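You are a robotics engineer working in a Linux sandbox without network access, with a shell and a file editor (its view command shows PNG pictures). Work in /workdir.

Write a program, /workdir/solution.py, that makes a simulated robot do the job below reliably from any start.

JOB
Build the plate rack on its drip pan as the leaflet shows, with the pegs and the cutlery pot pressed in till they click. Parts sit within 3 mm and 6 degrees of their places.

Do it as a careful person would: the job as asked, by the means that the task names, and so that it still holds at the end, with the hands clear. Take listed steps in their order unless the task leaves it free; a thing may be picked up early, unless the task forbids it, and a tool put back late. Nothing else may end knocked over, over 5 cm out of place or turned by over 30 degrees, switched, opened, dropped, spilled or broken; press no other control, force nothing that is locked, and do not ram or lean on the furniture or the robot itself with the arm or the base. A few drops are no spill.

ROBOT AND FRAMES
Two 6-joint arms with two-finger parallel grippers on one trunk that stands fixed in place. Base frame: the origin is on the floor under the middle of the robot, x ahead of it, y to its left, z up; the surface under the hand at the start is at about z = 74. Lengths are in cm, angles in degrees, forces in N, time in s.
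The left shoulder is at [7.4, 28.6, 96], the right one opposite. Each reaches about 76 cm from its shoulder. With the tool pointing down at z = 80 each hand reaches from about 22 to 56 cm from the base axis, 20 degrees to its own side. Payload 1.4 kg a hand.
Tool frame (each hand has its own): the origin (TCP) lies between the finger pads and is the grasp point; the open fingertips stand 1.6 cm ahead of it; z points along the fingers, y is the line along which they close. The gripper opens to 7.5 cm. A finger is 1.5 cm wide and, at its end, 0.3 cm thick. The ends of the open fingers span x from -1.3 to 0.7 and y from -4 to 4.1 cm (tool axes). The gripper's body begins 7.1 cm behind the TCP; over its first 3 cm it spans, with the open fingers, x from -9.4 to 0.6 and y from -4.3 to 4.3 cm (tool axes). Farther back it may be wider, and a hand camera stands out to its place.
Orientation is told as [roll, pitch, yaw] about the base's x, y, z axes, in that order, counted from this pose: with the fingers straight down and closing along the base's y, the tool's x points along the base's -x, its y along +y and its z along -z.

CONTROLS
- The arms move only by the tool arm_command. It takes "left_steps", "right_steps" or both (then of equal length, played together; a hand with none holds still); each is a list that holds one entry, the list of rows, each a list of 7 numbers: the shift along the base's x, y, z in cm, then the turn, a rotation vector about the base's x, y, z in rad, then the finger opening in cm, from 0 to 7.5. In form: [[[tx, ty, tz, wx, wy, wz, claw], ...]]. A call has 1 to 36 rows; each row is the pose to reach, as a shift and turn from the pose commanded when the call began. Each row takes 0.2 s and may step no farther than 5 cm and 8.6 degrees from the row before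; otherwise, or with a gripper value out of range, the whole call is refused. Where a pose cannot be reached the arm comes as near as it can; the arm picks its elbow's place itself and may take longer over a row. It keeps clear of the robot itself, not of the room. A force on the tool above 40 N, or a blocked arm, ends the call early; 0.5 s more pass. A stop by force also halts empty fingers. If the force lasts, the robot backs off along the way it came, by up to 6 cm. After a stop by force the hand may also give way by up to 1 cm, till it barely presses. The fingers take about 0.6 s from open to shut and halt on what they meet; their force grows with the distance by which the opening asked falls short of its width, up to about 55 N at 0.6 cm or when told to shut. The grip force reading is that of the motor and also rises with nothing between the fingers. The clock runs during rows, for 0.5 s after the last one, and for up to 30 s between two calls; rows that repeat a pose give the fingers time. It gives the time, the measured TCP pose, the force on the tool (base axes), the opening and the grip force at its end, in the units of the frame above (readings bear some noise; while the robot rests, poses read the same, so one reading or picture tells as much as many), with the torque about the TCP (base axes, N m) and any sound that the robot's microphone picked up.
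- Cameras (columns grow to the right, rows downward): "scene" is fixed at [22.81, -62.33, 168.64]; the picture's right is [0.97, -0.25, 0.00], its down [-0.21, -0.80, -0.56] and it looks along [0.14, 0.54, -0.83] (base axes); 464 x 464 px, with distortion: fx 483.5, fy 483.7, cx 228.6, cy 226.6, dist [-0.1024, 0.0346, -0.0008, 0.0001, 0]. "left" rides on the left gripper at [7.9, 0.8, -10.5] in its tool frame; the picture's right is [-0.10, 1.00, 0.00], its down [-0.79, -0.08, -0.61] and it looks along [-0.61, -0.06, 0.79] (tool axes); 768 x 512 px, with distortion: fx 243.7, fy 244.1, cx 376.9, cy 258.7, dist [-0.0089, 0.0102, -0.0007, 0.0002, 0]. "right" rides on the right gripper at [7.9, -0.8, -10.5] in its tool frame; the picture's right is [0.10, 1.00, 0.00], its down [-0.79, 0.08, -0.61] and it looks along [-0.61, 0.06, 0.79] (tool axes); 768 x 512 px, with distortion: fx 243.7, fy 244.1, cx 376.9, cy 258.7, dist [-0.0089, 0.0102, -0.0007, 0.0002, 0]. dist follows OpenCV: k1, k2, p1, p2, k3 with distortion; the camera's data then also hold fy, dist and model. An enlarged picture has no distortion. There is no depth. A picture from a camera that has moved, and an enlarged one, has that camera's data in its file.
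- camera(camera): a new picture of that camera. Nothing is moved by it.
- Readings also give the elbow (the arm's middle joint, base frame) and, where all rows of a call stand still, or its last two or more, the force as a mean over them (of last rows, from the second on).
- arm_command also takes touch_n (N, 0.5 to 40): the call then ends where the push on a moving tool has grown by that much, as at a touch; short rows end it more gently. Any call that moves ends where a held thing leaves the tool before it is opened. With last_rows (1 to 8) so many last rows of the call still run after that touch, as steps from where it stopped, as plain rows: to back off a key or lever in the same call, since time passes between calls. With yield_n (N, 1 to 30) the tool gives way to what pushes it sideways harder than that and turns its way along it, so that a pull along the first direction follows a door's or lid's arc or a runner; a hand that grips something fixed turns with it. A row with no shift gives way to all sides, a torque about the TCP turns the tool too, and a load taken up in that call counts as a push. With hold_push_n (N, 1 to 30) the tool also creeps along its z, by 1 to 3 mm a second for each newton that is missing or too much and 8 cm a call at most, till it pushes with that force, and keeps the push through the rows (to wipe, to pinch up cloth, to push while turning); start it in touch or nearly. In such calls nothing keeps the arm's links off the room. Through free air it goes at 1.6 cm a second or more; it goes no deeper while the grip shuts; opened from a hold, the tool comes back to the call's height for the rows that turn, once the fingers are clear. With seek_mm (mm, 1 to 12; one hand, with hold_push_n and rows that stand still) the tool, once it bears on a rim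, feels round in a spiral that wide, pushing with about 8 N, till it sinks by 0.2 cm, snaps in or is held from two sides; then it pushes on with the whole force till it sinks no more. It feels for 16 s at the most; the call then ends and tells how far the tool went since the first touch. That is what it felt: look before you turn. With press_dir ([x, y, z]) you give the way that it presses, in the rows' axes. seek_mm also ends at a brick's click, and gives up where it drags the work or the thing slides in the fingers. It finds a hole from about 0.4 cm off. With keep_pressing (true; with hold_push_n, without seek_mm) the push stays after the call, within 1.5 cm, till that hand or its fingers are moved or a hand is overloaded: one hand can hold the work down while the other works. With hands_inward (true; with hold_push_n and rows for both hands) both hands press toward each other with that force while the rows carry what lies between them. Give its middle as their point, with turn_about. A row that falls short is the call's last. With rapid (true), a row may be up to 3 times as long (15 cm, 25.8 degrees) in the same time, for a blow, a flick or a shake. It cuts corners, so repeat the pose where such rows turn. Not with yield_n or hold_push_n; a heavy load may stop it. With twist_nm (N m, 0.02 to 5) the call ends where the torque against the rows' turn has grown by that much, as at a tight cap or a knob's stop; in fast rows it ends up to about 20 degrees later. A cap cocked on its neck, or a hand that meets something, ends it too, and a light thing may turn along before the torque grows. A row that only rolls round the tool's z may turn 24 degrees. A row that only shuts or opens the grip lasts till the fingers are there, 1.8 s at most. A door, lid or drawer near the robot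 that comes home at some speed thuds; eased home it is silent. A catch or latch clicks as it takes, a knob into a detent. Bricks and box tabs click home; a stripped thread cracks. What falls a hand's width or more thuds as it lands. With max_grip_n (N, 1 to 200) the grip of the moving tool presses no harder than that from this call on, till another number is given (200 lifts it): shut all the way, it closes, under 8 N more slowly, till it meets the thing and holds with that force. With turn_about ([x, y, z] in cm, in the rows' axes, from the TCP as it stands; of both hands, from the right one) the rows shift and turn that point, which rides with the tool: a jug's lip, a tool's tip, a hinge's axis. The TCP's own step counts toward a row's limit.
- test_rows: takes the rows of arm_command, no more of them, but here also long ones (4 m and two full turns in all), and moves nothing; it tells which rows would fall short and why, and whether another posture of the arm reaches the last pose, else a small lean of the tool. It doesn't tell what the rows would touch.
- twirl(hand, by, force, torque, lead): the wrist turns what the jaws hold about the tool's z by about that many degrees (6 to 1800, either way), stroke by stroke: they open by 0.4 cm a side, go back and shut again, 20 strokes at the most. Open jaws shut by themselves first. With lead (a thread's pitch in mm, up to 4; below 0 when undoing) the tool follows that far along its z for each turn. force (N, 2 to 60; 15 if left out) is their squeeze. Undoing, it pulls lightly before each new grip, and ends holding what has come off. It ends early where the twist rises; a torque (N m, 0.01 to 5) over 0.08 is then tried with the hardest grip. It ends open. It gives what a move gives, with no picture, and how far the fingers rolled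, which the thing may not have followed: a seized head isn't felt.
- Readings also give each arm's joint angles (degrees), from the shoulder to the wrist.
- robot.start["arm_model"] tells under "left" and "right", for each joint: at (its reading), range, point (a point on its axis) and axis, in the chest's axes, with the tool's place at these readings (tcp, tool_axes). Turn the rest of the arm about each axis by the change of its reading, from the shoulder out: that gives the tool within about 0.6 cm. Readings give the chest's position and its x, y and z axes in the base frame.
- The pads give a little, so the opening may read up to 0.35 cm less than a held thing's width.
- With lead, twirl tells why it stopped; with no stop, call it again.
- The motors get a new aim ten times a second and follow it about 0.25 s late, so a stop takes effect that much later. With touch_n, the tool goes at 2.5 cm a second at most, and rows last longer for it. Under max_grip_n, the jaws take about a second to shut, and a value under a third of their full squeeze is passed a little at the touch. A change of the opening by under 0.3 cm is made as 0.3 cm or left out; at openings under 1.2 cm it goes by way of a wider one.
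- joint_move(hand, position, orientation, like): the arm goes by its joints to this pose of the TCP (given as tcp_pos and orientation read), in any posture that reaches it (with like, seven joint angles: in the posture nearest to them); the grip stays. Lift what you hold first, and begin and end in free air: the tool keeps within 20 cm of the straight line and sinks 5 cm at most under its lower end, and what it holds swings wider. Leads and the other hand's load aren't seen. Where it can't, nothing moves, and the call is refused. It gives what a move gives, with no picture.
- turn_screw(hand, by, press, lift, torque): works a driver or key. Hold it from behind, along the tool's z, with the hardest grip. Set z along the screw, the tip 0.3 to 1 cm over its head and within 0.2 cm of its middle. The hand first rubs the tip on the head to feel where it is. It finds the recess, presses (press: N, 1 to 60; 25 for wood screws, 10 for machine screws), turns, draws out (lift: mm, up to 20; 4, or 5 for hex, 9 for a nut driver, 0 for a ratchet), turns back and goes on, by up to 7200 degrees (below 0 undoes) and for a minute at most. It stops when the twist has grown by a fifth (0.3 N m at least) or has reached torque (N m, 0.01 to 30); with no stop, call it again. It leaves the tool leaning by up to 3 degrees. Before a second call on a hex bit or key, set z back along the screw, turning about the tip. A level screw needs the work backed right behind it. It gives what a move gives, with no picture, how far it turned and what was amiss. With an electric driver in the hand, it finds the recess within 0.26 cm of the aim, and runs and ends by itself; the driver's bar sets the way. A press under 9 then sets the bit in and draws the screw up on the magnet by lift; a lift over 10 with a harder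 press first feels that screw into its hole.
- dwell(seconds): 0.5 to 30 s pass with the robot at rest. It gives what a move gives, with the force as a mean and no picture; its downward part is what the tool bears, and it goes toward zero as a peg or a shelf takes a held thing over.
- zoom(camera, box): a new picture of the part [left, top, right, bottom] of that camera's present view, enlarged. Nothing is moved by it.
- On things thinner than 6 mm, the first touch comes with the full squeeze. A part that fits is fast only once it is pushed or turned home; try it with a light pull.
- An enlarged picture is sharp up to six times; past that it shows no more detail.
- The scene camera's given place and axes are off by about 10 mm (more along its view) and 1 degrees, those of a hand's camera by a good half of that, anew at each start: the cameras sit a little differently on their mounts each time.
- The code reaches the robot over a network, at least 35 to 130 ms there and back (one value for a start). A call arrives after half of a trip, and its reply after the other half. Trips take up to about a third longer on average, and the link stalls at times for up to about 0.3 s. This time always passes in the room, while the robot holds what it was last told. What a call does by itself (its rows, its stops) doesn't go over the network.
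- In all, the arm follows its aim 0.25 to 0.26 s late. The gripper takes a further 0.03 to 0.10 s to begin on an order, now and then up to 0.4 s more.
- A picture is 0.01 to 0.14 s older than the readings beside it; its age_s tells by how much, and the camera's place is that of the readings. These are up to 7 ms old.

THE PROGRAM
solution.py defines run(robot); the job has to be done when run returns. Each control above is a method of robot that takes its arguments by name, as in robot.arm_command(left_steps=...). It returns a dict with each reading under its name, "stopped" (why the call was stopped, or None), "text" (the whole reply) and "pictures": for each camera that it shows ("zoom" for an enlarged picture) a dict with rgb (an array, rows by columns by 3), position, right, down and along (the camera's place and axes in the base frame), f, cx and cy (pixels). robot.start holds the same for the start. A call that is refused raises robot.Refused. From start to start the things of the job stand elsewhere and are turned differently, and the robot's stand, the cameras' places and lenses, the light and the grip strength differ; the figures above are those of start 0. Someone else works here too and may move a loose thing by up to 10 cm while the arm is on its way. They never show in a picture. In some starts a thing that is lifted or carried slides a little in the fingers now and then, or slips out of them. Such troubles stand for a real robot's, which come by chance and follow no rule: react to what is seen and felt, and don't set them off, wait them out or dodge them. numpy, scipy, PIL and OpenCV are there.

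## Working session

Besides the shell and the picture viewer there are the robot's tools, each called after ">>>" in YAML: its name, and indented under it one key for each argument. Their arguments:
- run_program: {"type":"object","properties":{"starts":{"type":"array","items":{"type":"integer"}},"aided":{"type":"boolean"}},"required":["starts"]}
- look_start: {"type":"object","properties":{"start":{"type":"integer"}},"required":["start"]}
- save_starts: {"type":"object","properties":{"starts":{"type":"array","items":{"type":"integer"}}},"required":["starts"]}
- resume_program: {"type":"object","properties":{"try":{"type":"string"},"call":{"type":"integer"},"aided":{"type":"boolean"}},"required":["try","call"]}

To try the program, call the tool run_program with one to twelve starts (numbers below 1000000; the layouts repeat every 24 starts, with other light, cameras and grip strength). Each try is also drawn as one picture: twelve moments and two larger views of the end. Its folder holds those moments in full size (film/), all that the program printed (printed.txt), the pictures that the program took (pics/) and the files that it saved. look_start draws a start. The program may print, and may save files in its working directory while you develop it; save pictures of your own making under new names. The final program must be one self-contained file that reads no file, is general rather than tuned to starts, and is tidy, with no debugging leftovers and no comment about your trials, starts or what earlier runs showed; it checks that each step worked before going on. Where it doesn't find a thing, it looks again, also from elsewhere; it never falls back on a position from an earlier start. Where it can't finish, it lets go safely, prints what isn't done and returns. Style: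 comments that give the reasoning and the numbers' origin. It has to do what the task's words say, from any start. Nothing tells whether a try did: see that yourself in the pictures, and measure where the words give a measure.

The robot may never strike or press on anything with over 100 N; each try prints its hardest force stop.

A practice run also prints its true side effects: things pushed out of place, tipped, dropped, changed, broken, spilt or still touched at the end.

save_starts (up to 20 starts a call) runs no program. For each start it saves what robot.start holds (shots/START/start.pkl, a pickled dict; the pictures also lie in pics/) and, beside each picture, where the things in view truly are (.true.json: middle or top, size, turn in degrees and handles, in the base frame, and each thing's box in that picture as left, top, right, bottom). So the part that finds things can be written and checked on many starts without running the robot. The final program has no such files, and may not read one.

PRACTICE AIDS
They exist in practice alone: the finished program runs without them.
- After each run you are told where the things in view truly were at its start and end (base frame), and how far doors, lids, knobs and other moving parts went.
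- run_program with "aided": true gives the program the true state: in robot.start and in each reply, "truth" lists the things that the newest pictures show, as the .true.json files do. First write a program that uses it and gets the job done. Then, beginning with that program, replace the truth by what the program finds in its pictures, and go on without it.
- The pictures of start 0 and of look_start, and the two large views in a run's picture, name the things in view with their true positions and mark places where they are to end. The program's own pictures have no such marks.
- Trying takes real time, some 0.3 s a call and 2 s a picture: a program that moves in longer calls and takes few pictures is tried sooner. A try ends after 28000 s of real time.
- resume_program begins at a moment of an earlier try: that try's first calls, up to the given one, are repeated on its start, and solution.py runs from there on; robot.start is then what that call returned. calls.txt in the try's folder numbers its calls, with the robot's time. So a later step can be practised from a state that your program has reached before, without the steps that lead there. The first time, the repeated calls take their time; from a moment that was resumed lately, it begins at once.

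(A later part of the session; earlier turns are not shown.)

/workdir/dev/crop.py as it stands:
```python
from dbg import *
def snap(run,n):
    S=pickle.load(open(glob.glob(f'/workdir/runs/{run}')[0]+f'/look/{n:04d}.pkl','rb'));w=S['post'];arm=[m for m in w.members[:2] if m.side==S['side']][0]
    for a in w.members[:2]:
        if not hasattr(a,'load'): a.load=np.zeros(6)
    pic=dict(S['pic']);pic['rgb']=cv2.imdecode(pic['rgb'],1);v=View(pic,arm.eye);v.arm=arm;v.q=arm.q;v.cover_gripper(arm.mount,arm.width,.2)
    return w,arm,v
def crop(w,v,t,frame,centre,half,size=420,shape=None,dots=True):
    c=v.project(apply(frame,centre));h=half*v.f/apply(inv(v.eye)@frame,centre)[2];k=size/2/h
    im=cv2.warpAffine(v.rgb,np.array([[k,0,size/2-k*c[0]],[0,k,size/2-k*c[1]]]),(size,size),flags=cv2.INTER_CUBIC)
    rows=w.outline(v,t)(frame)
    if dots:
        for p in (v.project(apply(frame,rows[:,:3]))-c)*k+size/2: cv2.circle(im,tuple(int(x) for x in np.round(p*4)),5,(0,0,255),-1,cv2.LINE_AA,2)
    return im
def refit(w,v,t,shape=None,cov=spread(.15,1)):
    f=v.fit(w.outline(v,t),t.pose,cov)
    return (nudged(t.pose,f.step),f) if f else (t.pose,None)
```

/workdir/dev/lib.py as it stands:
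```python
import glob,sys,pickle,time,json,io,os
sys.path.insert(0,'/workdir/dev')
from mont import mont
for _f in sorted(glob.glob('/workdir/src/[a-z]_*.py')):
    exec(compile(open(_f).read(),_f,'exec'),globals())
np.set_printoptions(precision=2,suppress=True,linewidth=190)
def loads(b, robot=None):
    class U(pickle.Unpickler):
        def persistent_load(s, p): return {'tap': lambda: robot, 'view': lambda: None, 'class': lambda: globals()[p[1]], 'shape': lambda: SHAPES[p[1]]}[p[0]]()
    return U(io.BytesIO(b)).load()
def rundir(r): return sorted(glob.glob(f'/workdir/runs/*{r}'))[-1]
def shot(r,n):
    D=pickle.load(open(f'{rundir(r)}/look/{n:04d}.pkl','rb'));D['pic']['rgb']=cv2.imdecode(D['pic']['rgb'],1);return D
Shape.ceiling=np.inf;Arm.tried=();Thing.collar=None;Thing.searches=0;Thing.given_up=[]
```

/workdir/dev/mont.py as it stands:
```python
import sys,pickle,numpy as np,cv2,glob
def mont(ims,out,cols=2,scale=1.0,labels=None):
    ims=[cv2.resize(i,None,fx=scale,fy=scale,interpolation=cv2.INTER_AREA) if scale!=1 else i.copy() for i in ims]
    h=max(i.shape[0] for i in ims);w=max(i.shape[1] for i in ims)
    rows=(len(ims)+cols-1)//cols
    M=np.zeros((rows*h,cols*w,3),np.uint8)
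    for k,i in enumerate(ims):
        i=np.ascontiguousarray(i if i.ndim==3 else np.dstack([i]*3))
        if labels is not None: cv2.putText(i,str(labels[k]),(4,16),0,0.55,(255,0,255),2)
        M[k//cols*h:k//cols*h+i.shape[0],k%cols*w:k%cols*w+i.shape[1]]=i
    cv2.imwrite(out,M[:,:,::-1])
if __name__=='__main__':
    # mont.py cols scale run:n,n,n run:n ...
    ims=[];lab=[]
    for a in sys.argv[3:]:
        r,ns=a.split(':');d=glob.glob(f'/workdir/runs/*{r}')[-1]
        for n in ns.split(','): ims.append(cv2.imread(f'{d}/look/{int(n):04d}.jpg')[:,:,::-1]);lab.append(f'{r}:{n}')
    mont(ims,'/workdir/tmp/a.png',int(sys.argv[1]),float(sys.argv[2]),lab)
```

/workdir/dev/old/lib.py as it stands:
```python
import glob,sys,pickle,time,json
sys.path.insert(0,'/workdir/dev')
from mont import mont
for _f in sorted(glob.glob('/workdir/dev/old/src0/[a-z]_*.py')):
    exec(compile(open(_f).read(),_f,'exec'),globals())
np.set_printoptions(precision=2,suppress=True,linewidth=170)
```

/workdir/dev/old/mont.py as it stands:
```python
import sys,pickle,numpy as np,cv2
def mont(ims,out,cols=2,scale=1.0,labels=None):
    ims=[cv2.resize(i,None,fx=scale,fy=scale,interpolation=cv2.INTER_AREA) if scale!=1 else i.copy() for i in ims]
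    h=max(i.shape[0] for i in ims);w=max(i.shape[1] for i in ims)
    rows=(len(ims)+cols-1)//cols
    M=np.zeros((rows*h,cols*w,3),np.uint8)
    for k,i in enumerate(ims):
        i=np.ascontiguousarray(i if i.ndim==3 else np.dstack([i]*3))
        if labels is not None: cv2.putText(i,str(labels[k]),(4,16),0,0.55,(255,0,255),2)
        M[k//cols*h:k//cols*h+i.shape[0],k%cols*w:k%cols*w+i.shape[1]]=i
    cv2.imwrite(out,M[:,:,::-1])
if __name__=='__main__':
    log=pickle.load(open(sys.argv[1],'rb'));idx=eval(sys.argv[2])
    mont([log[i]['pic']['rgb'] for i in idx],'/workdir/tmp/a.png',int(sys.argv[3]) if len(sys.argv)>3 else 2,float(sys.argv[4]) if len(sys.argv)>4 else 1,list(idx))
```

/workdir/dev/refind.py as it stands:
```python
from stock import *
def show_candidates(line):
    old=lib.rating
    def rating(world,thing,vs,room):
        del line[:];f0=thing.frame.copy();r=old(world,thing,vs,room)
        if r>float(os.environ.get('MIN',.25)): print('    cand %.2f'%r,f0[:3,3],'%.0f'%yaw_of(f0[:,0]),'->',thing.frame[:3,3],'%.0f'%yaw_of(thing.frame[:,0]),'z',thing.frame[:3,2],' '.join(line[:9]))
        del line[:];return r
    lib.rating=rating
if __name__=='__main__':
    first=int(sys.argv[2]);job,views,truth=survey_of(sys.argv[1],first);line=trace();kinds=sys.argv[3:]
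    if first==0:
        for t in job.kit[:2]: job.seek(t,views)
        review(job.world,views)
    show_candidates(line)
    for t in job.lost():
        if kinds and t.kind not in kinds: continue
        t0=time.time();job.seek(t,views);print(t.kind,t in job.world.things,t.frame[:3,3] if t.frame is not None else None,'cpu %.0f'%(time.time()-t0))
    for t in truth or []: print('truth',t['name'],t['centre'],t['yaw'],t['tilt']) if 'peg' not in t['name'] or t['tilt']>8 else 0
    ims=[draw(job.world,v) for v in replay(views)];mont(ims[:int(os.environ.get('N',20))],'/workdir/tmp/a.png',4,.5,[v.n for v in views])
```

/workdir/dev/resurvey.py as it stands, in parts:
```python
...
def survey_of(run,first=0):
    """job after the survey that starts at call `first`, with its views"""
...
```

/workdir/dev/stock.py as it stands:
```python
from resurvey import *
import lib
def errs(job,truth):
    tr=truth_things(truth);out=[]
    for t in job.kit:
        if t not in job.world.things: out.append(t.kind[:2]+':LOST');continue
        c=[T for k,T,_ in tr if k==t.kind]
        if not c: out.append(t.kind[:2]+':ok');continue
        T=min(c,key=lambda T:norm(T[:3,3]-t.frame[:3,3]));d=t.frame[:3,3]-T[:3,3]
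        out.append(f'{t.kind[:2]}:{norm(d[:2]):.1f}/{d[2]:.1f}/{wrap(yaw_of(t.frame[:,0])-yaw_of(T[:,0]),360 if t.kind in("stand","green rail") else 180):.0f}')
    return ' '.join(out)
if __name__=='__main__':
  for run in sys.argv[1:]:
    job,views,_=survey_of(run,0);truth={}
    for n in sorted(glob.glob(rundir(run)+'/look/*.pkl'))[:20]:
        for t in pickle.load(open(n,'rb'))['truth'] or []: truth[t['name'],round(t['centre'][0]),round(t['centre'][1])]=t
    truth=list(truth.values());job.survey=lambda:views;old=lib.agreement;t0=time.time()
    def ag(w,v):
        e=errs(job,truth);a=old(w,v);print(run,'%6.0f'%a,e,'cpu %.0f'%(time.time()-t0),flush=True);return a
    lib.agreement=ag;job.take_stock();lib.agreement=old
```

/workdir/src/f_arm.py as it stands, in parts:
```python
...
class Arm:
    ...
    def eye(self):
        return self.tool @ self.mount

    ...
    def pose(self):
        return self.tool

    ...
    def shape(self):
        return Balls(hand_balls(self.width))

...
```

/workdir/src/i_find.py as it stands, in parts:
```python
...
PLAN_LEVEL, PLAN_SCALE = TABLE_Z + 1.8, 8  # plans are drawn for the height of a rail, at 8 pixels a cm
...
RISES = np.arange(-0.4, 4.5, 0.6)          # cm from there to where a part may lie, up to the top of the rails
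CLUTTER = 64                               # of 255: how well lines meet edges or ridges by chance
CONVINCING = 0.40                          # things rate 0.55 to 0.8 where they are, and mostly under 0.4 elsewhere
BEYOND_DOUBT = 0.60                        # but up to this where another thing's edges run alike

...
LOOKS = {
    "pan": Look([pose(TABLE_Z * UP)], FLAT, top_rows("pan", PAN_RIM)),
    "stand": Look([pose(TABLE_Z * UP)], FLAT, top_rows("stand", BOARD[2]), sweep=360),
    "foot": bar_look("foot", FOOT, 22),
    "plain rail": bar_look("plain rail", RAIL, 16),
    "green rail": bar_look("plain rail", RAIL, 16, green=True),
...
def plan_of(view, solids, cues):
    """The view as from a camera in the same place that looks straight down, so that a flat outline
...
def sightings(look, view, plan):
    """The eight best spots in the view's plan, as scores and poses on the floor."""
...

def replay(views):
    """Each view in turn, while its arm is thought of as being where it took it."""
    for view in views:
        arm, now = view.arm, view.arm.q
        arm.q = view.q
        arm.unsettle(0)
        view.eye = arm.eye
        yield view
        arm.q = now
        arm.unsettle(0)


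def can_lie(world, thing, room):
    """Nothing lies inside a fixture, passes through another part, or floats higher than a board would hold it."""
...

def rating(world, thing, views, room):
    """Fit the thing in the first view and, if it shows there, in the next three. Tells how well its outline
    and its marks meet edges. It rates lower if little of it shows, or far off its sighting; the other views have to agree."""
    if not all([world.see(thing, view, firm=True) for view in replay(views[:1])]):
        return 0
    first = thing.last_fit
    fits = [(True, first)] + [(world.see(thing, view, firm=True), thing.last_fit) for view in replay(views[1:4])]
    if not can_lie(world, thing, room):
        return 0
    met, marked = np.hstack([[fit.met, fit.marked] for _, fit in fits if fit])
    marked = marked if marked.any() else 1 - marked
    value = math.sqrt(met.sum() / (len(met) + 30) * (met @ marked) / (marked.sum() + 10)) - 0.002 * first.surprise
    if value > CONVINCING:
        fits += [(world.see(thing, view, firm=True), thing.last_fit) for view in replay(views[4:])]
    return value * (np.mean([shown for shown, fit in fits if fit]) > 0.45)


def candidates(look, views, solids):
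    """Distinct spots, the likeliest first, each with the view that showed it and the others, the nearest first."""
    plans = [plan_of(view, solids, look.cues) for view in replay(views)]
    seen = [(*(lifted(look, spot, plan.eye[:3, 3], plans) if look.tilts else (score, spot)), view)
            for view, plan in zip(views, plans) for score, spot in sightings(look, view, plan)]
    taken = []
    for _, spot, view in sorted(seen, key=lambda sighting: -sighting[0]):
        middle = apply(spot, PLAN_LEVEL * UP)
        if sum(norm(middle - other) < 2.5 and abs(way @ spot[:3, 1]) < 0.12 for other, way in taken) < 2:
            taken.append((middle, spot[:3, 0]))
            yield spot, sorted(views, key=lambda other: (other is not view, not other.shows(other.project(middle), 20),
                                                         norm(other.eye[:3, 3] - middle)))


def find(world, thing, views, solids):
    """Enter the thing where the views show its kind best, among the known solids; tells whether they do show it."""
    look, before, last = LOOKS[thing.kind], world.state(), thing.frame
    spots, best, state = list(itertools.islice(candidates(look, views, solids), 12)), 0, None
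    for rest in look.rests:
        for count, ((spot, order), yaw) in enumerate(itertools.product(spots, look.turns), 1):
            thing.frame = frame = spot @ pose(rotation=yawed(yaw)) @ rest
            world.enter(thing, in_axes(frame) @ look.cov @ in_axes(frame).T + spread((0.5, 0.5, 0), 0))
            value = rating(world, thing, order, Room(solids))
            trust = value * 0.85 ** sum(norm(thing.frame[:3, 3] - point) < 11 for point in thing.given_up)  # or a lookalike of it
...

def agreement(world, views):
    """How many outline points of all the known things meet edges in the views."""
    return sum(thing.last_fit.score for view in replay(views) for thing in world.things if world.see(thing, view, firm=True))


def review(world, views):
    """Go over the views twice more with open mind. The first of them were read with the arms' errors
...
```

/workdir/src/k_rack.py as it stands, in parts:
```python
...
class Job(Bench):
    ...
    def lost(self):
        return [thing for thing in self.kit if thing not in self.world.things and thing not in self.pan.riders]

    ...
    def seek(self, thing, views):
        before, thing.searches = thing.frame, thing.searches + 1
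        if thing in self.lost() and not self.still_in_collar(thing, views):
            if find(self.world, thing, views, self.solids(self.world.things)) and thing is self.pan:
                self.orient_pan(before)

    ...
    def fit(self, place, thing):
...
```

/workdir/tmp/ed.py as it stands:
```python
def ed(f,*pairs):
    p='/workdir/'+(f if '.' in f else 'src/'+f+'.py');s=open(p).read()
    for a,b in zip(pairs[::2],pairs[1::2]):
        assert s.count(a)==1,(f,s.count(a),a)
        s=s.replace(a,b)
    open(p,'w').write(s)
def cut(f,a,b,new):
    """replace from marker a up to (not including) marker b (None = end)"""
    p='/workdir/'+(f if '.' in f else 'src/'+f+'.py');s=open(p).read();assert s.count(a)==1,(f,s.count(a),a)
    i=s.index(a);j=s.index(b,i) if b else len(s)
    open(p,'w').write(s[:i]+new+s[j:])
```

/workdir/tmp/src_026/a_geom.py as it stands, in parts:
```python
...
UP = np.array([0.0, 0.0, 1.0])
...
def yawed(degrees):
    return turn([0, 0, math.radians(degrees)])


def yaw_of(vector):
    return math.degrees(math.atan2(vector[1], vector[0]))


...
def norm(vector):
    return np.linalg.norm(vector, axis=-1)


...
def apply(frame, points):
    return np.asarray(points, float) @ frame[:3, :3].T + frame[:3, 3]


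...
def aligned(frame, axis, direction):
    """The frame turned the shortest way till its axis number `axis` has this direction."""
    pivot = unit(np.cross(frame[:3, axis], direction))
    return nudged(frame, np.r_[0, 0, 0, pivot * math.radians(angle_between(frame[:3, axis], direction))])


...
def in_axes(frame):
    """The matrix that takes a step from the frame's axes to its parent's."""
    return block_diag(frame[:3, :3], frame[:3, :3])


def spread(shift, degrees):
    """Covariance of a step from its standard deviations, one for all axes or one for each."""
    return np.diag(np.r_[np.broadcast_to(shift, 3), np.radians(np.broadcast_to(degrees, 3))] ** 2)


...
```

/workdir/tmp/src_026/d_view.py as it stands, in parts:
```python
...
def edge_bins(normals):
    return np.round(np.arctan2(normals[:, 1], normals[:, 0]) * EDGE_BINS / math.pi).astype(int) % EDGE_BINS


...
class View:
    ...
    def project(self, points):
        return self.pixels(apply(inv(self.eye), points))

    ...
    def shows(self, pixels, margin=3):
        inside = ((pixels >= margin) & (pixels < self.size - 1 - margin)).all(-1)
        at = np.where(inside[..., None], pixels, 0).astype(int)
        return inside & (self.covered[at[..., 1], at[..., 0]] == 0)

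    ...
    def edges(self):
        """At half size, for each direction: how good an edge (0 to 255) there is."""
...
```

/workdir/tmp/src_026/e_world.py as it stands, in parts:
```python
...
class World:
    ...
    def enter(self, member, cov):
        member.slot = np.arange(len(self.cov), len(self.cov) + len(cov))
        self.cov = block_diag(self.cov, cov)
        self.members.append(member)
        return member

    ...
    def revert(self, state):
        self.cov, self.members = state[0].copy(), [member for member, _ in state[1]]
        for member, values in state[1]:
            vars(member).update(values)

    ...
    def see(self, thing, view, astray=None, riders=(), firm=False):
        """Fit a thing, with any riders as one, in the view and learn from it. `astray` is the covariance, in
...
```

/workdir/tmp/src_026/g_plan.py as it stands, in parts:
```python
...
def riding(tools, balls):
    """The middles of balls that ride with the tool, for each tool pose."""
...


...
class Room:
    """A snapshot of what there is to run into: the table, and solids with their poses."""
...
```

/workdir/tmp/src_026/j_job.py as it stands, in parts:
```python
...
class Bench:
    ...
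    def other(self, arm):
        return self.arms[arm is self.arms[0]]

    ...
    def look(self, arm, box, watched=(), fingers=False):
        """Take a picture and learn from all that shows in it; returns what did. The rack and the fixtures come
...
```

```bash
cd /workdir/dev; export OMP_NUM_THREADS=1 OPENBLAS_NUM_THREADS=1; cat > third.py <<'E'
from stock import *
import lib
def ridge(look,thing,plans):
    rows=look.rows[::len(look.rows)//45+1];points=apply(thing.frame,rows[:,:3]);ahead=apply(thing.frame,rows[:,:3]+.1*rows[:,3:6]);met,count=0,1.5
    for plan in plans:
        at=plan.project(points);layers=edge_bins((plan.project(ahead)-at)[:,::-1]*[1,-1]);w=plan.shows(at)*min(1,40/norm(plan.eye[:3,3]-points.mean(0)))**2
        x,y=(at.clip(0,plan.size-1).astype(int)//2).T;met+=(w*(plan.cues[layers,y,x]-float(CLUTTER))).mean();count+=w.mean()
    return met/count/255
def go(run,first,kinds):
    job,views,truth=survey_of(run,first);old=lib.rating;oldl=lib.lifted;rows=[];P=[];S=[]
    def lifted(look,spot,eye,plans):
        P[:]=plans;o=oldl(look,spot,eye,plans);S.append(o);return o
    tr=[t for t in truth or [] if 'peg' in t['name'] and t['tilt']>8]
    def rating(world,thing,vs,room):
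        m0=apply(thing.frame,4.5*UP);r=old(world,thing,vs,room);m=apply(thing.frame,4.5*UP)
        s=min(S,key=lambda o:norm(apply(o[1],75.1*UP)-m0))[0]
        if .2<r: rows.append((r,s,ridge(LOOKS[thing.kind],thing,P),min([norm(m-t['centre']) for t in tr]+[99]),m,thing.frame[:3,2].copy()))
        return r
    lib.rating=rating;lib.lifted=lifted
    for t in job.lost():
        if t.kind not in kinds: continue
        del rows[:];t0=time.time();job.seek(t,views);print(run,first,t.kind,t in job.world.things,apply(t.frame,4.5*UP) if t.frame is not None else None,'cpu %.0f'%(time.time()-t0))
        for r in sorted(rows,key=lambda r:-r[0])[:int(os.environ.get('N',7))]: print('    %.2f sight %.2f ridge %.2f  off %.1f'%r[:4],*r[4:])
    lib.rating=old;lib.lifted=oldl
if __name__=='__main__':
    for a in sys.argv[2:]:
        run,n=a.split(':');go(run,int(n),sys.argv[1].split(','))
E
(N=8 python third.py "long peg" 024_start72:441 024_start76:435 024_start76:702 024_start78:502 024_start78:547 024_start79:751 > ../tmp/o1.txt 2>&1 & N=8 python third.py "long peg" 024_start79:863 024_start79:978 024_start80:288 024_start82:440 026_start110:473 026_start110:678 023_start33:201 > ../tmp/o2.txt 2>&1; wait); cat ../tmp/o1.txt ../tmp/o2.txt
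```

```text
024_start72 441 long peg True [ 42.57 -25.67  76.11] cpu 13
    0.44 sight 0.30 ridge 0.24  off 0.4 [ 42.57 -25.67  76.11] [-0.38  0.91  0.15]
    0.36 sight 0.19 ridge 0.13  off 46.0 [46.02 20.39 74.13] [-1.    0.01 -0.03]
    0.34 sight 0.30 ridge 0.28  off 0.3 [ 42.58 -25.42  76.17] [ 0.4  -0.89 -0.24]
    0.34 sight 0.16 ridge 0.13  off 46.0 [45.73 20.45 74.27] [-0.99  0.02 -0.11]
    0.34 sight 0.17 ridge 0.10  off 46.0 [39.58 20.47 74.16] [ 1.   -0.02 -0.02]
    0.33 sight 0.29 ridge 0.32  off 0.3 [ 42.57 -25.41  76.29] [ 0.39 -0.9  -0.19]
    0.28 sight 0.16 ridge 0.18  off 46.0 [45.41 20.45 74.52] [ 1. -0. -0.]
    0.28 sight 0.20 ridge 0.19  off 45.9 [44.3  20.45 74.61] [1.   0.01 0.04]
024_start76 435 long peg True [49.54 -1.17 76.27] cpu 13
    0.50 sight 0.32 ridge 0.25  off 0.4 [49.54 -1.17 76.27] [0.03 0.98 0.22]
    0.42 sight 0.36 ridge 0.23  off 0.4 [49.39 -1.3  76.4 ] [0.04 0.98 0.21]
    0.41 sight 0.37 ridge 0.28  off 0.1 [49.35 -0.96 76.62] [-0.06 -0.98 -0.2 ]
    0.33 sight 0.36 ridge 0.32  off 0.7 [49.19 -1.46 76.92] [-0.05 -0.97 -0.22]
024_start76 702 long peg False [ 47.69 -20.12  80.58] cpu 13
    0.36 sight 0.29 ridge -0.07  off 1.1 [ 47.15 -11.46  74.54] [-0.66  0.75 -0.1 ]
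    0.36 sight 0.14 ridge -0.14  off 23.3 [44.45 12.14 75.34] [-0.07  1.   -0.02]
    0.36 sight 0.14 ridge -0.15  off 31.4 [43.25 20.13 75.75] [ 0.1  -0.99 -0.03]
    0.35 sight 0.18 ridge 0.17  off 45.7 [48.43 34.64 74.66] [-1.    0.01  0.02]
    0.35 sight 0.30 ridge 0.01  off 1.3 [ 46.69 -10.04  74.8 ] [ 0.66 -0.75 -0.01]
    0.35 sight 0.29 ridge 0.14  off 1.4 [ 46.42 -10.02  75.22] [-0.62  0.77 -0.15]
    0.35 sight 0.30 ridge 0.12  off 0.4 [ 47.19 -11.31  75.24] [ 0.61 -0.78 -0.12]
    0.33 sight 0.16 ridge -0.14  off 26.8 [44.17 15.64 75.08] [-0.04  1.   -0.06]
024_start78 502 long peg False [ 63.93 -34.68  80.58] cpu 15
    0.37 sight 0.30 ridge 0.26  off 0.7 [ 57.82 -13.26  75.4 ] [ 0.37 -0.92 -0.11]
    0.37 sight 0.24 ridge -0.21  off 27.1 [47.17 11.08 76.06] [0.1  0.99 0.05]
    0.35 sight 0.24 ridge -0.21  off 27.4 [46.87 11.32 76.31] [0.07 1.   0.05]
    0.34 sight 0.24 ridge -0.19  off 27.6 [47.38 11.72 75.65] [-0.17 -0.98  0.04]
    0.33 sight 0.30 ridge 0.03  off 1.0 [ 57.96 -13.91  74.81] [ 0.35 -0.91 -0.22]
    0.32 sight 0.24 ridge 0.24  off 28.5 [45.48 11.86 77.21] [ 0.14  0.99 -0.  ]
    0.30 sight 0.19 ridge -0.20  off 20.0 [45.59  1.86 76.45] [-0.12 -0.99 -0.01]
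    0.29 sight 0.23 ridge -0.13  off 30.1 [46.96 14.17 78.06] [0.12 0.99 0.01]
024_start78 547 long peg True [46.41  2.47 75.58] cpu 15
    0.42 sight 0.29 ridge 0.21  off 0.7 [ 57.88 -13.39  75.7 ] [ 0.38 -0.92 -0.1 ]
    0.41 sight 0.26 ridge -0.22  off 20.1 [46.41  2.47 75.58] [ 0.15  0.99 -0.01]
    0.40 sight 0.29 ridge 0.14  off 0.8 [ 57.7  -13.82  75.96] [-0.4   0.89  0.2 ]
    0.40 sight 0.29 ridge -0.10  off 1.2 [ 58.3  -13.51  74.59] [-0.3   0.95 -0.01]
    0.40 sight 0.29 ridge 0.03  off 0.9 [ 57.63 -13.43  75.68] [ 0.42 -0.9  -0.14]
    0.37 sight 0.29 ridge -0.14  off 1.1 [ 57.76 -13.69  75.02] [-0.43  0.9   0.07]
    0.37 sight 0.30 ridge -0.21  off 27.1 [47.4  11.12 75.92] [ 0.22  0.97 -0.1 ]
    0.36 sight 0.29 ridge -0.21  off 26.9 [47.47 10.97 75.78] [ 0.18  0.98 -0.07]
024_start79 751 long peg True [ 55.11 -27.93  74.89] cpu 11
    0.42 sight 0.26 ridge 0.21  off 0.8 [ 55.36 -27.96  75.13] [-0.97 -0.22  0.07]
    0.40 sight 0.22 ridge 0.17  off 0.8 [ 55.28 -27.99  75.  ] [-0.97 -0.26  0.01]
    0.40 sight 0.26 ridge 0.09  off 0.7 [ 55.11 -27.93  74.89] [ 0.95  0.25 -0.19]
    0.40 sight 0.24 ridge 0.08  off 0.7 [ 55.14 -27.87  74.96] [ 0.95  0.24 -0.21]
    0.37 sight 0.16 ridge 0.15  off 0.3 [ 54.43 -28.09  75.36] [-0.97 -0.25  0.03]
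024_start79 863 long peg True [ 55.29 -27.78  74.76] cpu 11
    0.41 sight 0.17 ridge -0.03  off 1.0 [ 55.29 -27.78  74.76] [ 0.94  0.29 -0.16]
    0.41 sight 0.21 ridge 0.07  off 0.4 [ 55.03 -27.97  75.27] [ 0.96  0.27 -0.05]
    0.39 sight 0.22 ridge 0.19  off 0.9 [ 55.4  -28.21  75.  ] [ 0.97  0.19 -0.14]
    0.37 sight 0.17 ridge -0.06  off 1.0 [ 55.51 -27.65  75.05] [-0.96 -0.27  0.03]
    0.25 sight 0.21 ridge -0.01  off 1.1 [ 53.78 -28.32  75.07] [-0.96 -0.27  0.05]
024_start79 978 long peg True [ 58.92 -25.98  75.74] cpu 13
    0.42 sight 0.24 ridge 0.08  off 0.5 [ 54.93 -27.14  75.29] [-0.97 -0.25 -0.04]
    0.41 sight 0.10 ridge -0.00  off 4.6 [ 58.92 -25.98  75.74] [-0.97 -0.25 -0.02]
    0.39 sight 0.23 ridge 0.16  off 0.7 [ 54.81 -27.35  74.92] [ 0.95  0.21 -0.22]
    0.38 sight 0.08 ridge 0.14  off 0.4 [ 54.79 -27.15  75.27] [ 0.95  0.26 -0.15]
    0.37 sight 0.10 ridge 0.09  off 53.3 [60.3  25.76 74.76] [-1.    0.01 -0.01]
    0.35 sight 0.12 ridge 0.00  off 0.4 [ 54.62 -27.6   75.4 ] [ 0.89  0.41 -0.21]
    0.34 sight 0.10 ridge 0.10  off 53.3 [60.57 25.77 74.56] [-1.    0.01  0.01]
    0.33 sight 0.25 ridge 0.13  off 0.5 [ 54.14 -27.38  75.31] [-0.97 -0.23  0.09]
024_start80 288 long peg True [ 56.47 -36.58  75.22] cpu 11
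    0.45 sight 0.43 ridge -0.08  off 0.4 [ 56.47 -36.58  75.22] [-0.3  -0.95  0.11]
    0.44 sight 0.43 ridge -0.02  off 0.3 [ 56.47 -36.86  74.99] [ 0.2   0.98 -0.09]
    0.43 sight 0.42 ridge 0.37  off 1.6 [ 56.92 -35.44  75.49] [-0.1  -0.99 -0.11]
    0.40 sight 0.42 ridge 0.03  off 1.0 [ 57.14 -36.74  74.54] [-0.13 -0.99 -0.05]
    0.39 sight 0.42 ridge 0.22  off 1.0 [ 56.3  -36.18  75.78] [ 0.28  0.96 -0.01]
024_start82 440 long peg True [ 47.18 -20.57  78.11] cpu 13
    0.49 sight 0.25 ridge 0.24  off 0.9 [ 47.18 -20.57  78.11] [-0.08  0.85  0.52]
    0.39 sight 0.25 ridge 0.09  off 0.7 [ 47.27 -20.22  78.06] [-0.08  0.85  0.52]
    0.36 sight 0.18 ridge 0.35  off 1.1 [ 46.97 -20.47  78.56] [ 0.02 -0.89 -0.45]
    0.32 sight 0.25 ridge 0.30  off 1.4 [ 46.82 -20.57  78.74] [ 0.06 -0.87 -0.5 ]
    0.31 sight 0.25 ridge 0.30  off 1.2 [ 46.89 -20.74  78.39] [ 0.07 -0.86 -0.51]
026_start110 473 long peg True [ 55.48 -23.86  75.61] cpu 14
    0.43 sight 0.23 ridge 0.18  off 99.0 [ 55.48 -23.86  75.61] [-0.63 -0.77  0.05]
    0.40 sight 0.23 ridge 0.10  off 99.0 [ 56.2  -23.19  75.17] [-0.63 -0.77  0.09]
    0.28 sight 0.23 ridge -0.04  off 99.0 [41.4  34.38 74.69] [ 1.   -0.08 -0.05]
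026_start110 678 long peg True [26.96 37.53 75.96] cpu 13
    0.41 sight 0.24 ridge 0.12  off 99.0 [26.96 37.53 75.96] [ 1.   -0.07 -0.04]
    0.34 sight 0.25 ridge 0.01  off 99.0 [41.11 35.37 75.09] [-1.    0.07 -0.03]
    0.26 sight 0.25 ridge 0.12  off 99.0 [38.48 36.29 76.24] [-1.    0.1  -0.02]
023_start33 201 long peg True [ 50.22 -24.78  78.99] cpu 12
    0.54 sight 0.21 ridge 0.28  off 2.8 [ 50.22 -24.78  78.99] [ 0.84  0.33 -0.43]
    0.50 sight 0.21 ridge 0.16  off 2.6 [ 50.27 -24.69  78.68] [ 0.85  0.32 -0.41]
    0.44 sight 0.20 ridge 0.25  off 0.8 [ 52.85 -23.61  77.72] [ 0.82  0.35 -0.45]
    0.40 sight 0.21 ridge 0.28  off 2.9 [ 50.24 -24.68  79.29] [-0.84 -0.32  0.43]
```

```bash
cd /workdir; cp -r src tmp/src_050; cd tmp; cat > e51.py <<'E'
from ed import *
cut('i_find','def lifted(','def replay(','''def cue_scores(look, frames, plans):
    """For each of the poses, by how much the look's lines meet their cues better than clutter does, over all the plans."""
    rows = look.rows[::len(look.rows) // 45 + 1]
    points, ahead = riding(frames, rows), riding(frames, rows[:, :3] + 0.1 * rows[:, 3:6])
    met, count = 0, 1.5  # what shows in few views scores less
    for plan in plans:
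        at = plan.project(points)
        layers = edge_bins((plan.project(ahead) - at).reshape(-1, 2)[:, ::-1] * [1, -1]).reshape(at.shape[:2])
        weight = plan.shows(at) * min(1, 40 / norm(plan.eye[:3, 3] - points[0].mean(0))) ** 2  # far views are blurred
        x, y = np.moveaxis(at.clip(0, plan.size - 1).astype(int) // 2, -1, 0)
        met, count = met + (weight * (plan.cues[layers, y, x] - float(CLUTTER))).mean(1), count + weight.mean(1)
    return met / count / 255


def lifted(look, spot, eye, plans):
    """One view can't tell how high a sighting lies or how it slopes, so it is slid and tilted along
    the eye's lines of sight. Returns the best score over all the plans, and the spot that has it."""
    level, along = apply(look.rests[0], look.rows[0, :3])[2], spot[:3, 0]
    middle = apply(spot, level * UP)
    sight = (eye - middle) / (eye - middle)[2]
    upward, moves = sight - (sight @ along) * along, np.array(list(itertools.product(RISES, np.radians(look.tilts))))
    spots = np.array([aligned(pose(middle + rise * sight, yawed(yaw_of(way))), 0, way) @ pose(-level * UP)
                      for rise, tilt in moves for way in [along + math.tan(tilt) * upward]])
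    # Lying flat and low is the likeliest, and nothing reaches into the table.
    sunk = riding(spots @ look.rests[0], look.rows)[..., 2].min(1) < level - 0.8
    scores = cue_scores(look, spots @ look.rests[0], plans) - abs(moves) @ [0.008, 0.08] - sunk
    return scores.max(), spots[scores.argmax()]


''')
cut('i_find','def rating(','def agreement(','''def rating(world, thing, views, room):
    """Fit the thing in the first view and, if it shows there, in the next three. Tells how well its outline
    and its marks meet edges. It rates lower if little of it shows, or far off its sighting; the other views have to agree."""
    if not all([world.see(thing, view, firm=True) for view in replay(views[:1])]):
        return 0
    first = thing.last_fit
    fits = [(True, first)] + [(world.see(thing, view, firm=True), thing.last_fit) for view in replay(views[1:4])]
    if not can_lie(world, thing, room):
        return 0
    met, marked = np.hstack([[fit.met, fit.marked] for _, fit in fits if fit])
    marked = marked if marked.any() else 1 - marked
    value = math.sqrt(met.sum() / (len(met) + 30) * (met @ marked) / (marked.sum() + 10)) - 0.002 * first.surprise
    if value > WORTH_A_LOOK:
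        fits += [(world.see(thing, view, firm=True), thing.last_fit) for view in replay(views[4:])]
    return value * (np.mean([shown for shown, fit in fits if fit]) > 0.45)


def candidates(look, views, plans):
    """Distinct spots, the likeliest first, each with the view that showed it and the others, the nearest first."""
    seen = [(*(lifted(look, spot, plan.eye[:3, 3], plans) if look.tilts else (score, spot)), view)
            for view, plan in zip(views, plans) for score, spot in sightings(look, view, plan)]
    taken = []
    for _, spot, view in sorted(seen, key=lambda sighting: -sighting[0]):
        middle = apply(spot, PLAN_LEVEL * UP)
        if sum(norm(middle - other) < 2.5 and abs(way @ spot[:3, 1]) < 0.12 for other, way in taken) < 2:
            taken.append((middle, spot[:3, 0]))
            yield spot, sorted(views, key=lambda other: (other is not view, not other.shows(other.project(middle), 20),
                                                         norm(other.eye[:3, 3] - middle)))


def find(world, thing, views, solids):
    """Enter the thing where the views show its kind best, among the known solids; tells whether they do show it."""
    look, before, last = LOOKS[thing.kind], world.state(), thing.frame
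    plans = [plan_of(view, solids, look.cues) for view in replay(views)]
    spots, best, state = list(itertools.islice(candidates(look, views, plans), 12)), 0, None

    def rate(frame, order, share):
        world.revert(before)
        thing.frame = frame
        world.enter(thing, share * (in_axes(frame) @ look.cov @ in_axes(frame).T + spread((0.5, 0.5, 0), 0)))
        return rating(world, thing, order, Room(solids))

    for rest in look.rests:
        for count, ((spot, order), yaw) in enumerate(itertools.product(spots, look.turns), 1):
            value = rate(spot @ pose(rotation=yawed(yaw)) @ rest, order, 1)
            if value > WORTH_A_LOOK and thing.kind == "pot":  # its sighting is rough, so the first fits were still on their way
                value = rate(thing.frame, order, 0.25)
            if value and "peg" in thing.kind:  # any two edges side by side pass for a peg's outline, but lack its colour
                value += 0.3 * cue_scores(look, thing.frame[None], plans)[0]
            # What was moved or has fallen is mostly near by, and a place that proved false will not do better now.
            trust = value * (1 if last is None else 1 - 0.002 * norm((thing.frame - last)[:2, 3]))
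            trust *= 0.85 ** sum(norm(thing.frame[:3, 3] - point) < 11 for point in thing.given_up)
            if value > (CONVINCING if thing.searches < 3 else WORTH_A_LOOK) and trust > best:
                best, state = trust, world.state()
            if best > CONVINCING and count >= 6 and yaw == look.turns[-1]:
                break
        if best > BEYOND_DOUBT:
            break
    thing.frame = last
    world.revert(state or before)
    return state is not None


''')
ed('i_find','''BEYOND_DOUBT = 0.60  ''','''WORTH_A_LOOK = 0.33                        # or as little as this where they show poorly
BEYOND_DOUBT = 0.60  ''')
E
python e51.py; sed -n 1,20p ../src/i_find.py; cat ../dev/lib.py ../dev/dbg.py | head -60
```

```text
# ---------------------------------------------------------------------------------------------
# Finding a thing whose place is unknown
# ---------------------------------------------------------------------------------------------

TABLE_LOW, TABLE_HIGH = np.array([8, -70]), np.array([82, 86])  # all that the arms can get at
PLAN_LEVEL, PLAN_SCALE = TABLE_Z + 1.8, 8  # plans are drawn for the height of a rail, at 8 pixels a cm
ON_SOMETHING = TABLE_Z + 0.4               # midway between the table and a board
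RISES = np.arange(-0.4, 4.5, 0.6)          # cm from there to where a part may lie, up to the top of the rails
CLUTTER = 64                               # of 255: how well lines meet edges or ridges by chance
CONVINCING = 0.40                          # things rate 0.55 to 0.8 where they are, and mostly under 0.4 elsewhere
WORTH_A_LOOK = 0.33                        # or as little as this where they show poorly
BEYOND_DOUBT = 0.60                        # but up to this where another thing's edges run alike


def edge_cues(plan):
    return plan.edge_maps(4)


import glob,sys,pickle,time,json,io,os
sys.path.insert(0,'/workdir/dev')
from mont import mont
for _f in sorted(glob.glob('/workdir/src/[a-z]_*.py')):
    exec(compile(open(_f).read(),_f,'exec'),globals())
np.set_printoptions(precision=2,suppress=True,linewidth=190)
def loads(b, robot=None):
    class U(pickle.Unpickler):
        def persistent_load(s, p): return {'tap': lambda: robot, 'view': lambda: None, 'class': lambda: globals()[p[1]], 'shape': lambda: SHAPES[p[1]]}[p[0]]()
    return U(io.BytesIO(b)).load()
def rundir(r): return sorted(glob.glob(f'/workdir/runs/*{r}'))[-1]
def shot(r,n):
    D=pickle.load(open(f'{rundir(r)}/look/{n:04d}.pkl','rb'));D['pic']['rgb']=cv2.imdecode(D['pic']['rgb'],1);return D
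Shape.ceiling=np.inf;Arm.tried=();Thing.collar=None;Thing.searches=0;Thing.given_up=[]
from lib import *
def draw(world,view,things=None):
    im=view.rgb.copy()
    for t in things or world.things:
        rows=world.outline(view,t)(t.pose)
        for p in view.project(apply(t.pose,rows[:,:3])): cv2.circle(im,tuple(int(x) for x in np.round(p*4)),3,(255,0,0) if t.holder else (0,0,255),-1,cv2.LINE_AA,2)
    return im
def truth_things(truth):
    out=[];pegs=[]
    for t in truth:
        n=t['name'];c=np.array(t['centre']);k={'drip pan':'pan','rack foot':'foot'}.get(n,n)
        if 'peg' in k: pegs.append((k,c,t['yaw']));continue
        h={'pan':.7,'foot':1.85}.get(k,.9)
        out.append((k,pose(c-[0,0,h],yawed(t['yaw']+(90 if k=='foot' else 0))),t['tilt']))
    L=np.array([c for k,c,_ in pegs if k=='long peg'])
    if len(L)==8:
        u=np.linalg.svd(L[:,:2]-L[:,:2].mean(0))[2][0];u=u*-np.sign(u[1]);R=yawed(yaw_of(u))
        out.append(('stand',pose(np.r_[L[:,:2].mean(0),74]-R@[0,9.375,0],R),0))
    return out
def deg(s): return s*[1,1,1,57.3,57.3,57.3]
```

```bash
cd /workdir/dev; export OMP_NUM_THREADS=1 OPENBLAS_NUM_THREADS=1; cat > fourth.py <<'E'
from stock import *
import lib
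def go(run,first,kinds):
    job,views,truth=survey_of(run,first)
    if first==0:
        for t in job.kit[:2]: job.seek(t,views)
        review(job.world,views)
    tr=[t for t in truth or [] if 'peg' in t['name'] and t['tilt']>8]
    for t in job.lost():
        if t.kind not in kinds: continue
        t.searches=0;t0=time.time();job.seek(t,views);m=apply(t.frame,4.5*UP) if t.frame is not None else None
        print(run,first,t.kind,t in job.world.things,m,t.frame[:3,2] if m is not None else '','off %.1f'%min([norm(m-x['centre']) for x in tr]+[99]) if m is not None else '','cpu %.0f'%(time.time()-t0),flush=True)
if __name__=='__main__':
    for a in sys.argv[2:]:
        run,n=a.split(':');go(run,int(n),sys.argv[1].split(','))
E
(python fourth.py "long peg" 024_start72:441 024_start72:484 024_start76:435 024_start76:702 024_start76:735 024_start78:502 024_start78:547 024_start79:751 024_start79:863 024_start79:945 024_start79:978 024_start79:1054 024_start80:288 024_start82:440 026_start110:473 026_start110:678 023_start33:201 > ../tmp/o1.txt 2>&1 & python fourth.py pot 026_start101:626 026_start101:661 023_start50:798 024_start73:616 024_start74:660 024_start81:627 024_start82:825 024_start83:843 026_start100:562 026_start107:670 026_start110:0 026_start104:0 025_start13:0 > ../tmp/o2.txt 2>&1; wait); cat ../tmp/o1.txt ../tmp/o2.txt
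```

```text
024_start72 441 long peg True [ 42.57 -25.67  76.11] [-0.38  0.91  0.15] off 0.4 cpu 6
024_start72 484 long peg True [ 42.88 -25.76  76.24] [-0.3   0.94  0.16] off 0.5 cpu 6
024_start76 435 long peg True [49.47 -1.36 76.28] [0.04 0.98 0.21] off 0.5 cpu 6
024_start76 702 long peg False [ 47.7  -20.12  80.58] [-0.03 -0.01  1.  ] off 10.5 cpu 7
024_start76 735 long peg True [47.49 34.66 74.36] [1.   0.02 0.02] off 45.7 cpu 7
024_start78 502 long peg True [ 57.6  -13.85  75.76] [-0.33  0.94  0.1 ] off 0.5 cpu 6
024_start78 547 long peg True [ 57.82 -13.25  75.69] [ 0.38 -0.92 -0.1 ] off 0.8 cpu 8
024_start79 751 long peg True [ 54.84 -28.02  75.29] [ 0.97  0.24 -0.03] off 0.3 cpu 5
024_start79 863 long peg True [ 55.1  -27.77  74.67] [ 0.94  0.29 -0.17] off 0.9 cpu 5
024_start79 945 long peg True [ 55.09 -27.23  75.15] [ 0.96  0.23 -0.12] off 0.7 cpu 6
024_start79 978 long peg True [ 55.04 -27.09  75.35] [ 0.96  0.27 -0.1 ] off 0.6 cpu 6
024_start79 1054 long peg True [ 55.05 -27.19  75.49] [ 0.97  0.25 -0.03] off 0.6 cpu 5
024_start80 288 long peg True [ 57.13 -35.36  75.24] [-0.09 -0.99 -0.13] off 1.8 cpu 5
024_start82 440 long peg True [ 47.21 -20.59  78.07] [-0.08  0.85  0.52] off 0.8 cpu 5
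026_start110 473 long peg True [ 55.28 -24.33  75.76] [ 0.63  0.77 -0.09] off 99.0 cpu 6
026_start110 678 long peg True [26.98 37.53 76.15] [ 1.   -0.07 -0.04] off 99.0 cpu 6
023_start33 201 long peg True [ 50.27 -24.7   78.84] [ 0.83  0.34 -0.44] off 2.7 cpu 6
026_start101 626 pot True [ 26.84 -13.18  78.25] [ 0.   -0.92  0.39] off 99.0 cpu 13
026_start101 661 pot True [ 26.77 -13.12  78.26] [ 0.01 -0.92  0.38] off 99.0 cpu 9
023_start50 798 pot False [ 30.41 -22.01  80.66] [0. 0. 1.] off 99.0 cpu 1
024_start74 660 pot True [21.6   8.81 76.74] [-1.   -0.04 -0.01] off 99.0 cpu 6
024_start82 825 pot True [ 32.75 -42.87  77.73] [-0.42 -0.91  0.  ] off 99.0 cpu 10
024_start83 843 pot True [34.89 -9.06 77.65] [-0.96  0.27  0.  ] off 99.0 cpu 23
026_start100 562 pot True [26.35  4.85 76.84] [ 0.04 -1.   -0.01] off 99.0 cpu 7
026_start107 670 pot True [ 39.78 -28.45  77.62] [-0.93  0.36 -0.01] off 99.0 cpu 7
026_start110 0 pot True [ 60.96 -49.08  76.59] [ 0.54 -0.84  0.  ] off 99.0 cpu 7
026_start104 0 pot True [ 38.75 -28.17  77.55] [ 1. -0. -0.] off 99.0 cpu 10
025_start13 0 pot True [35.33 -7.46 77.68] [-0.9   0.43  0.  ] off 99.0 cpu 12
```

```bash
cd /workdir; export OMP_NUM_THREADS=1 OPENBLAS_NUM_THREADS=1; cat tmp/crop.py; python tmp/crop.py 024_start76 702 "(47.3,-11,75.5)"
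```

```text
import sys;sys.path.insert(0,'/workdir/dev')
from refind import *
first=int(sys.argv[2]);job,views,truth=survey_of(sys.argv[1],first);lost=job.lost()
for t in lost: job.seek(t,views)
at=np.array(eval(sys.argv[3])) if len(sys.argv)>3 else lost[-1].frame[:3,3]
ims=[];ns=[]
for v in replay(views):
    p=v.project(at)
    if v.shows(p,40):
        im=draw(job.world,v,[t for t in lost if t in job.world.things] or None);r=int(v.f*11/norm(v.eye[:3,3]-at))
        ims.append((norm(v.eye[:3,3]-at),cv2.resize(cv2.getRectSubPix(im,(2*r,2*r),tuple(map(float,p))),(420,420),interpolation=cv2.INTER_CUBIC),v.n))
ims.sort(key=lambda x:x[0]);ims=ims[:6];mont([i[1] for i in ims],'/workdir/tmp/a.png',3,1,[i[2] for i in ims])
```

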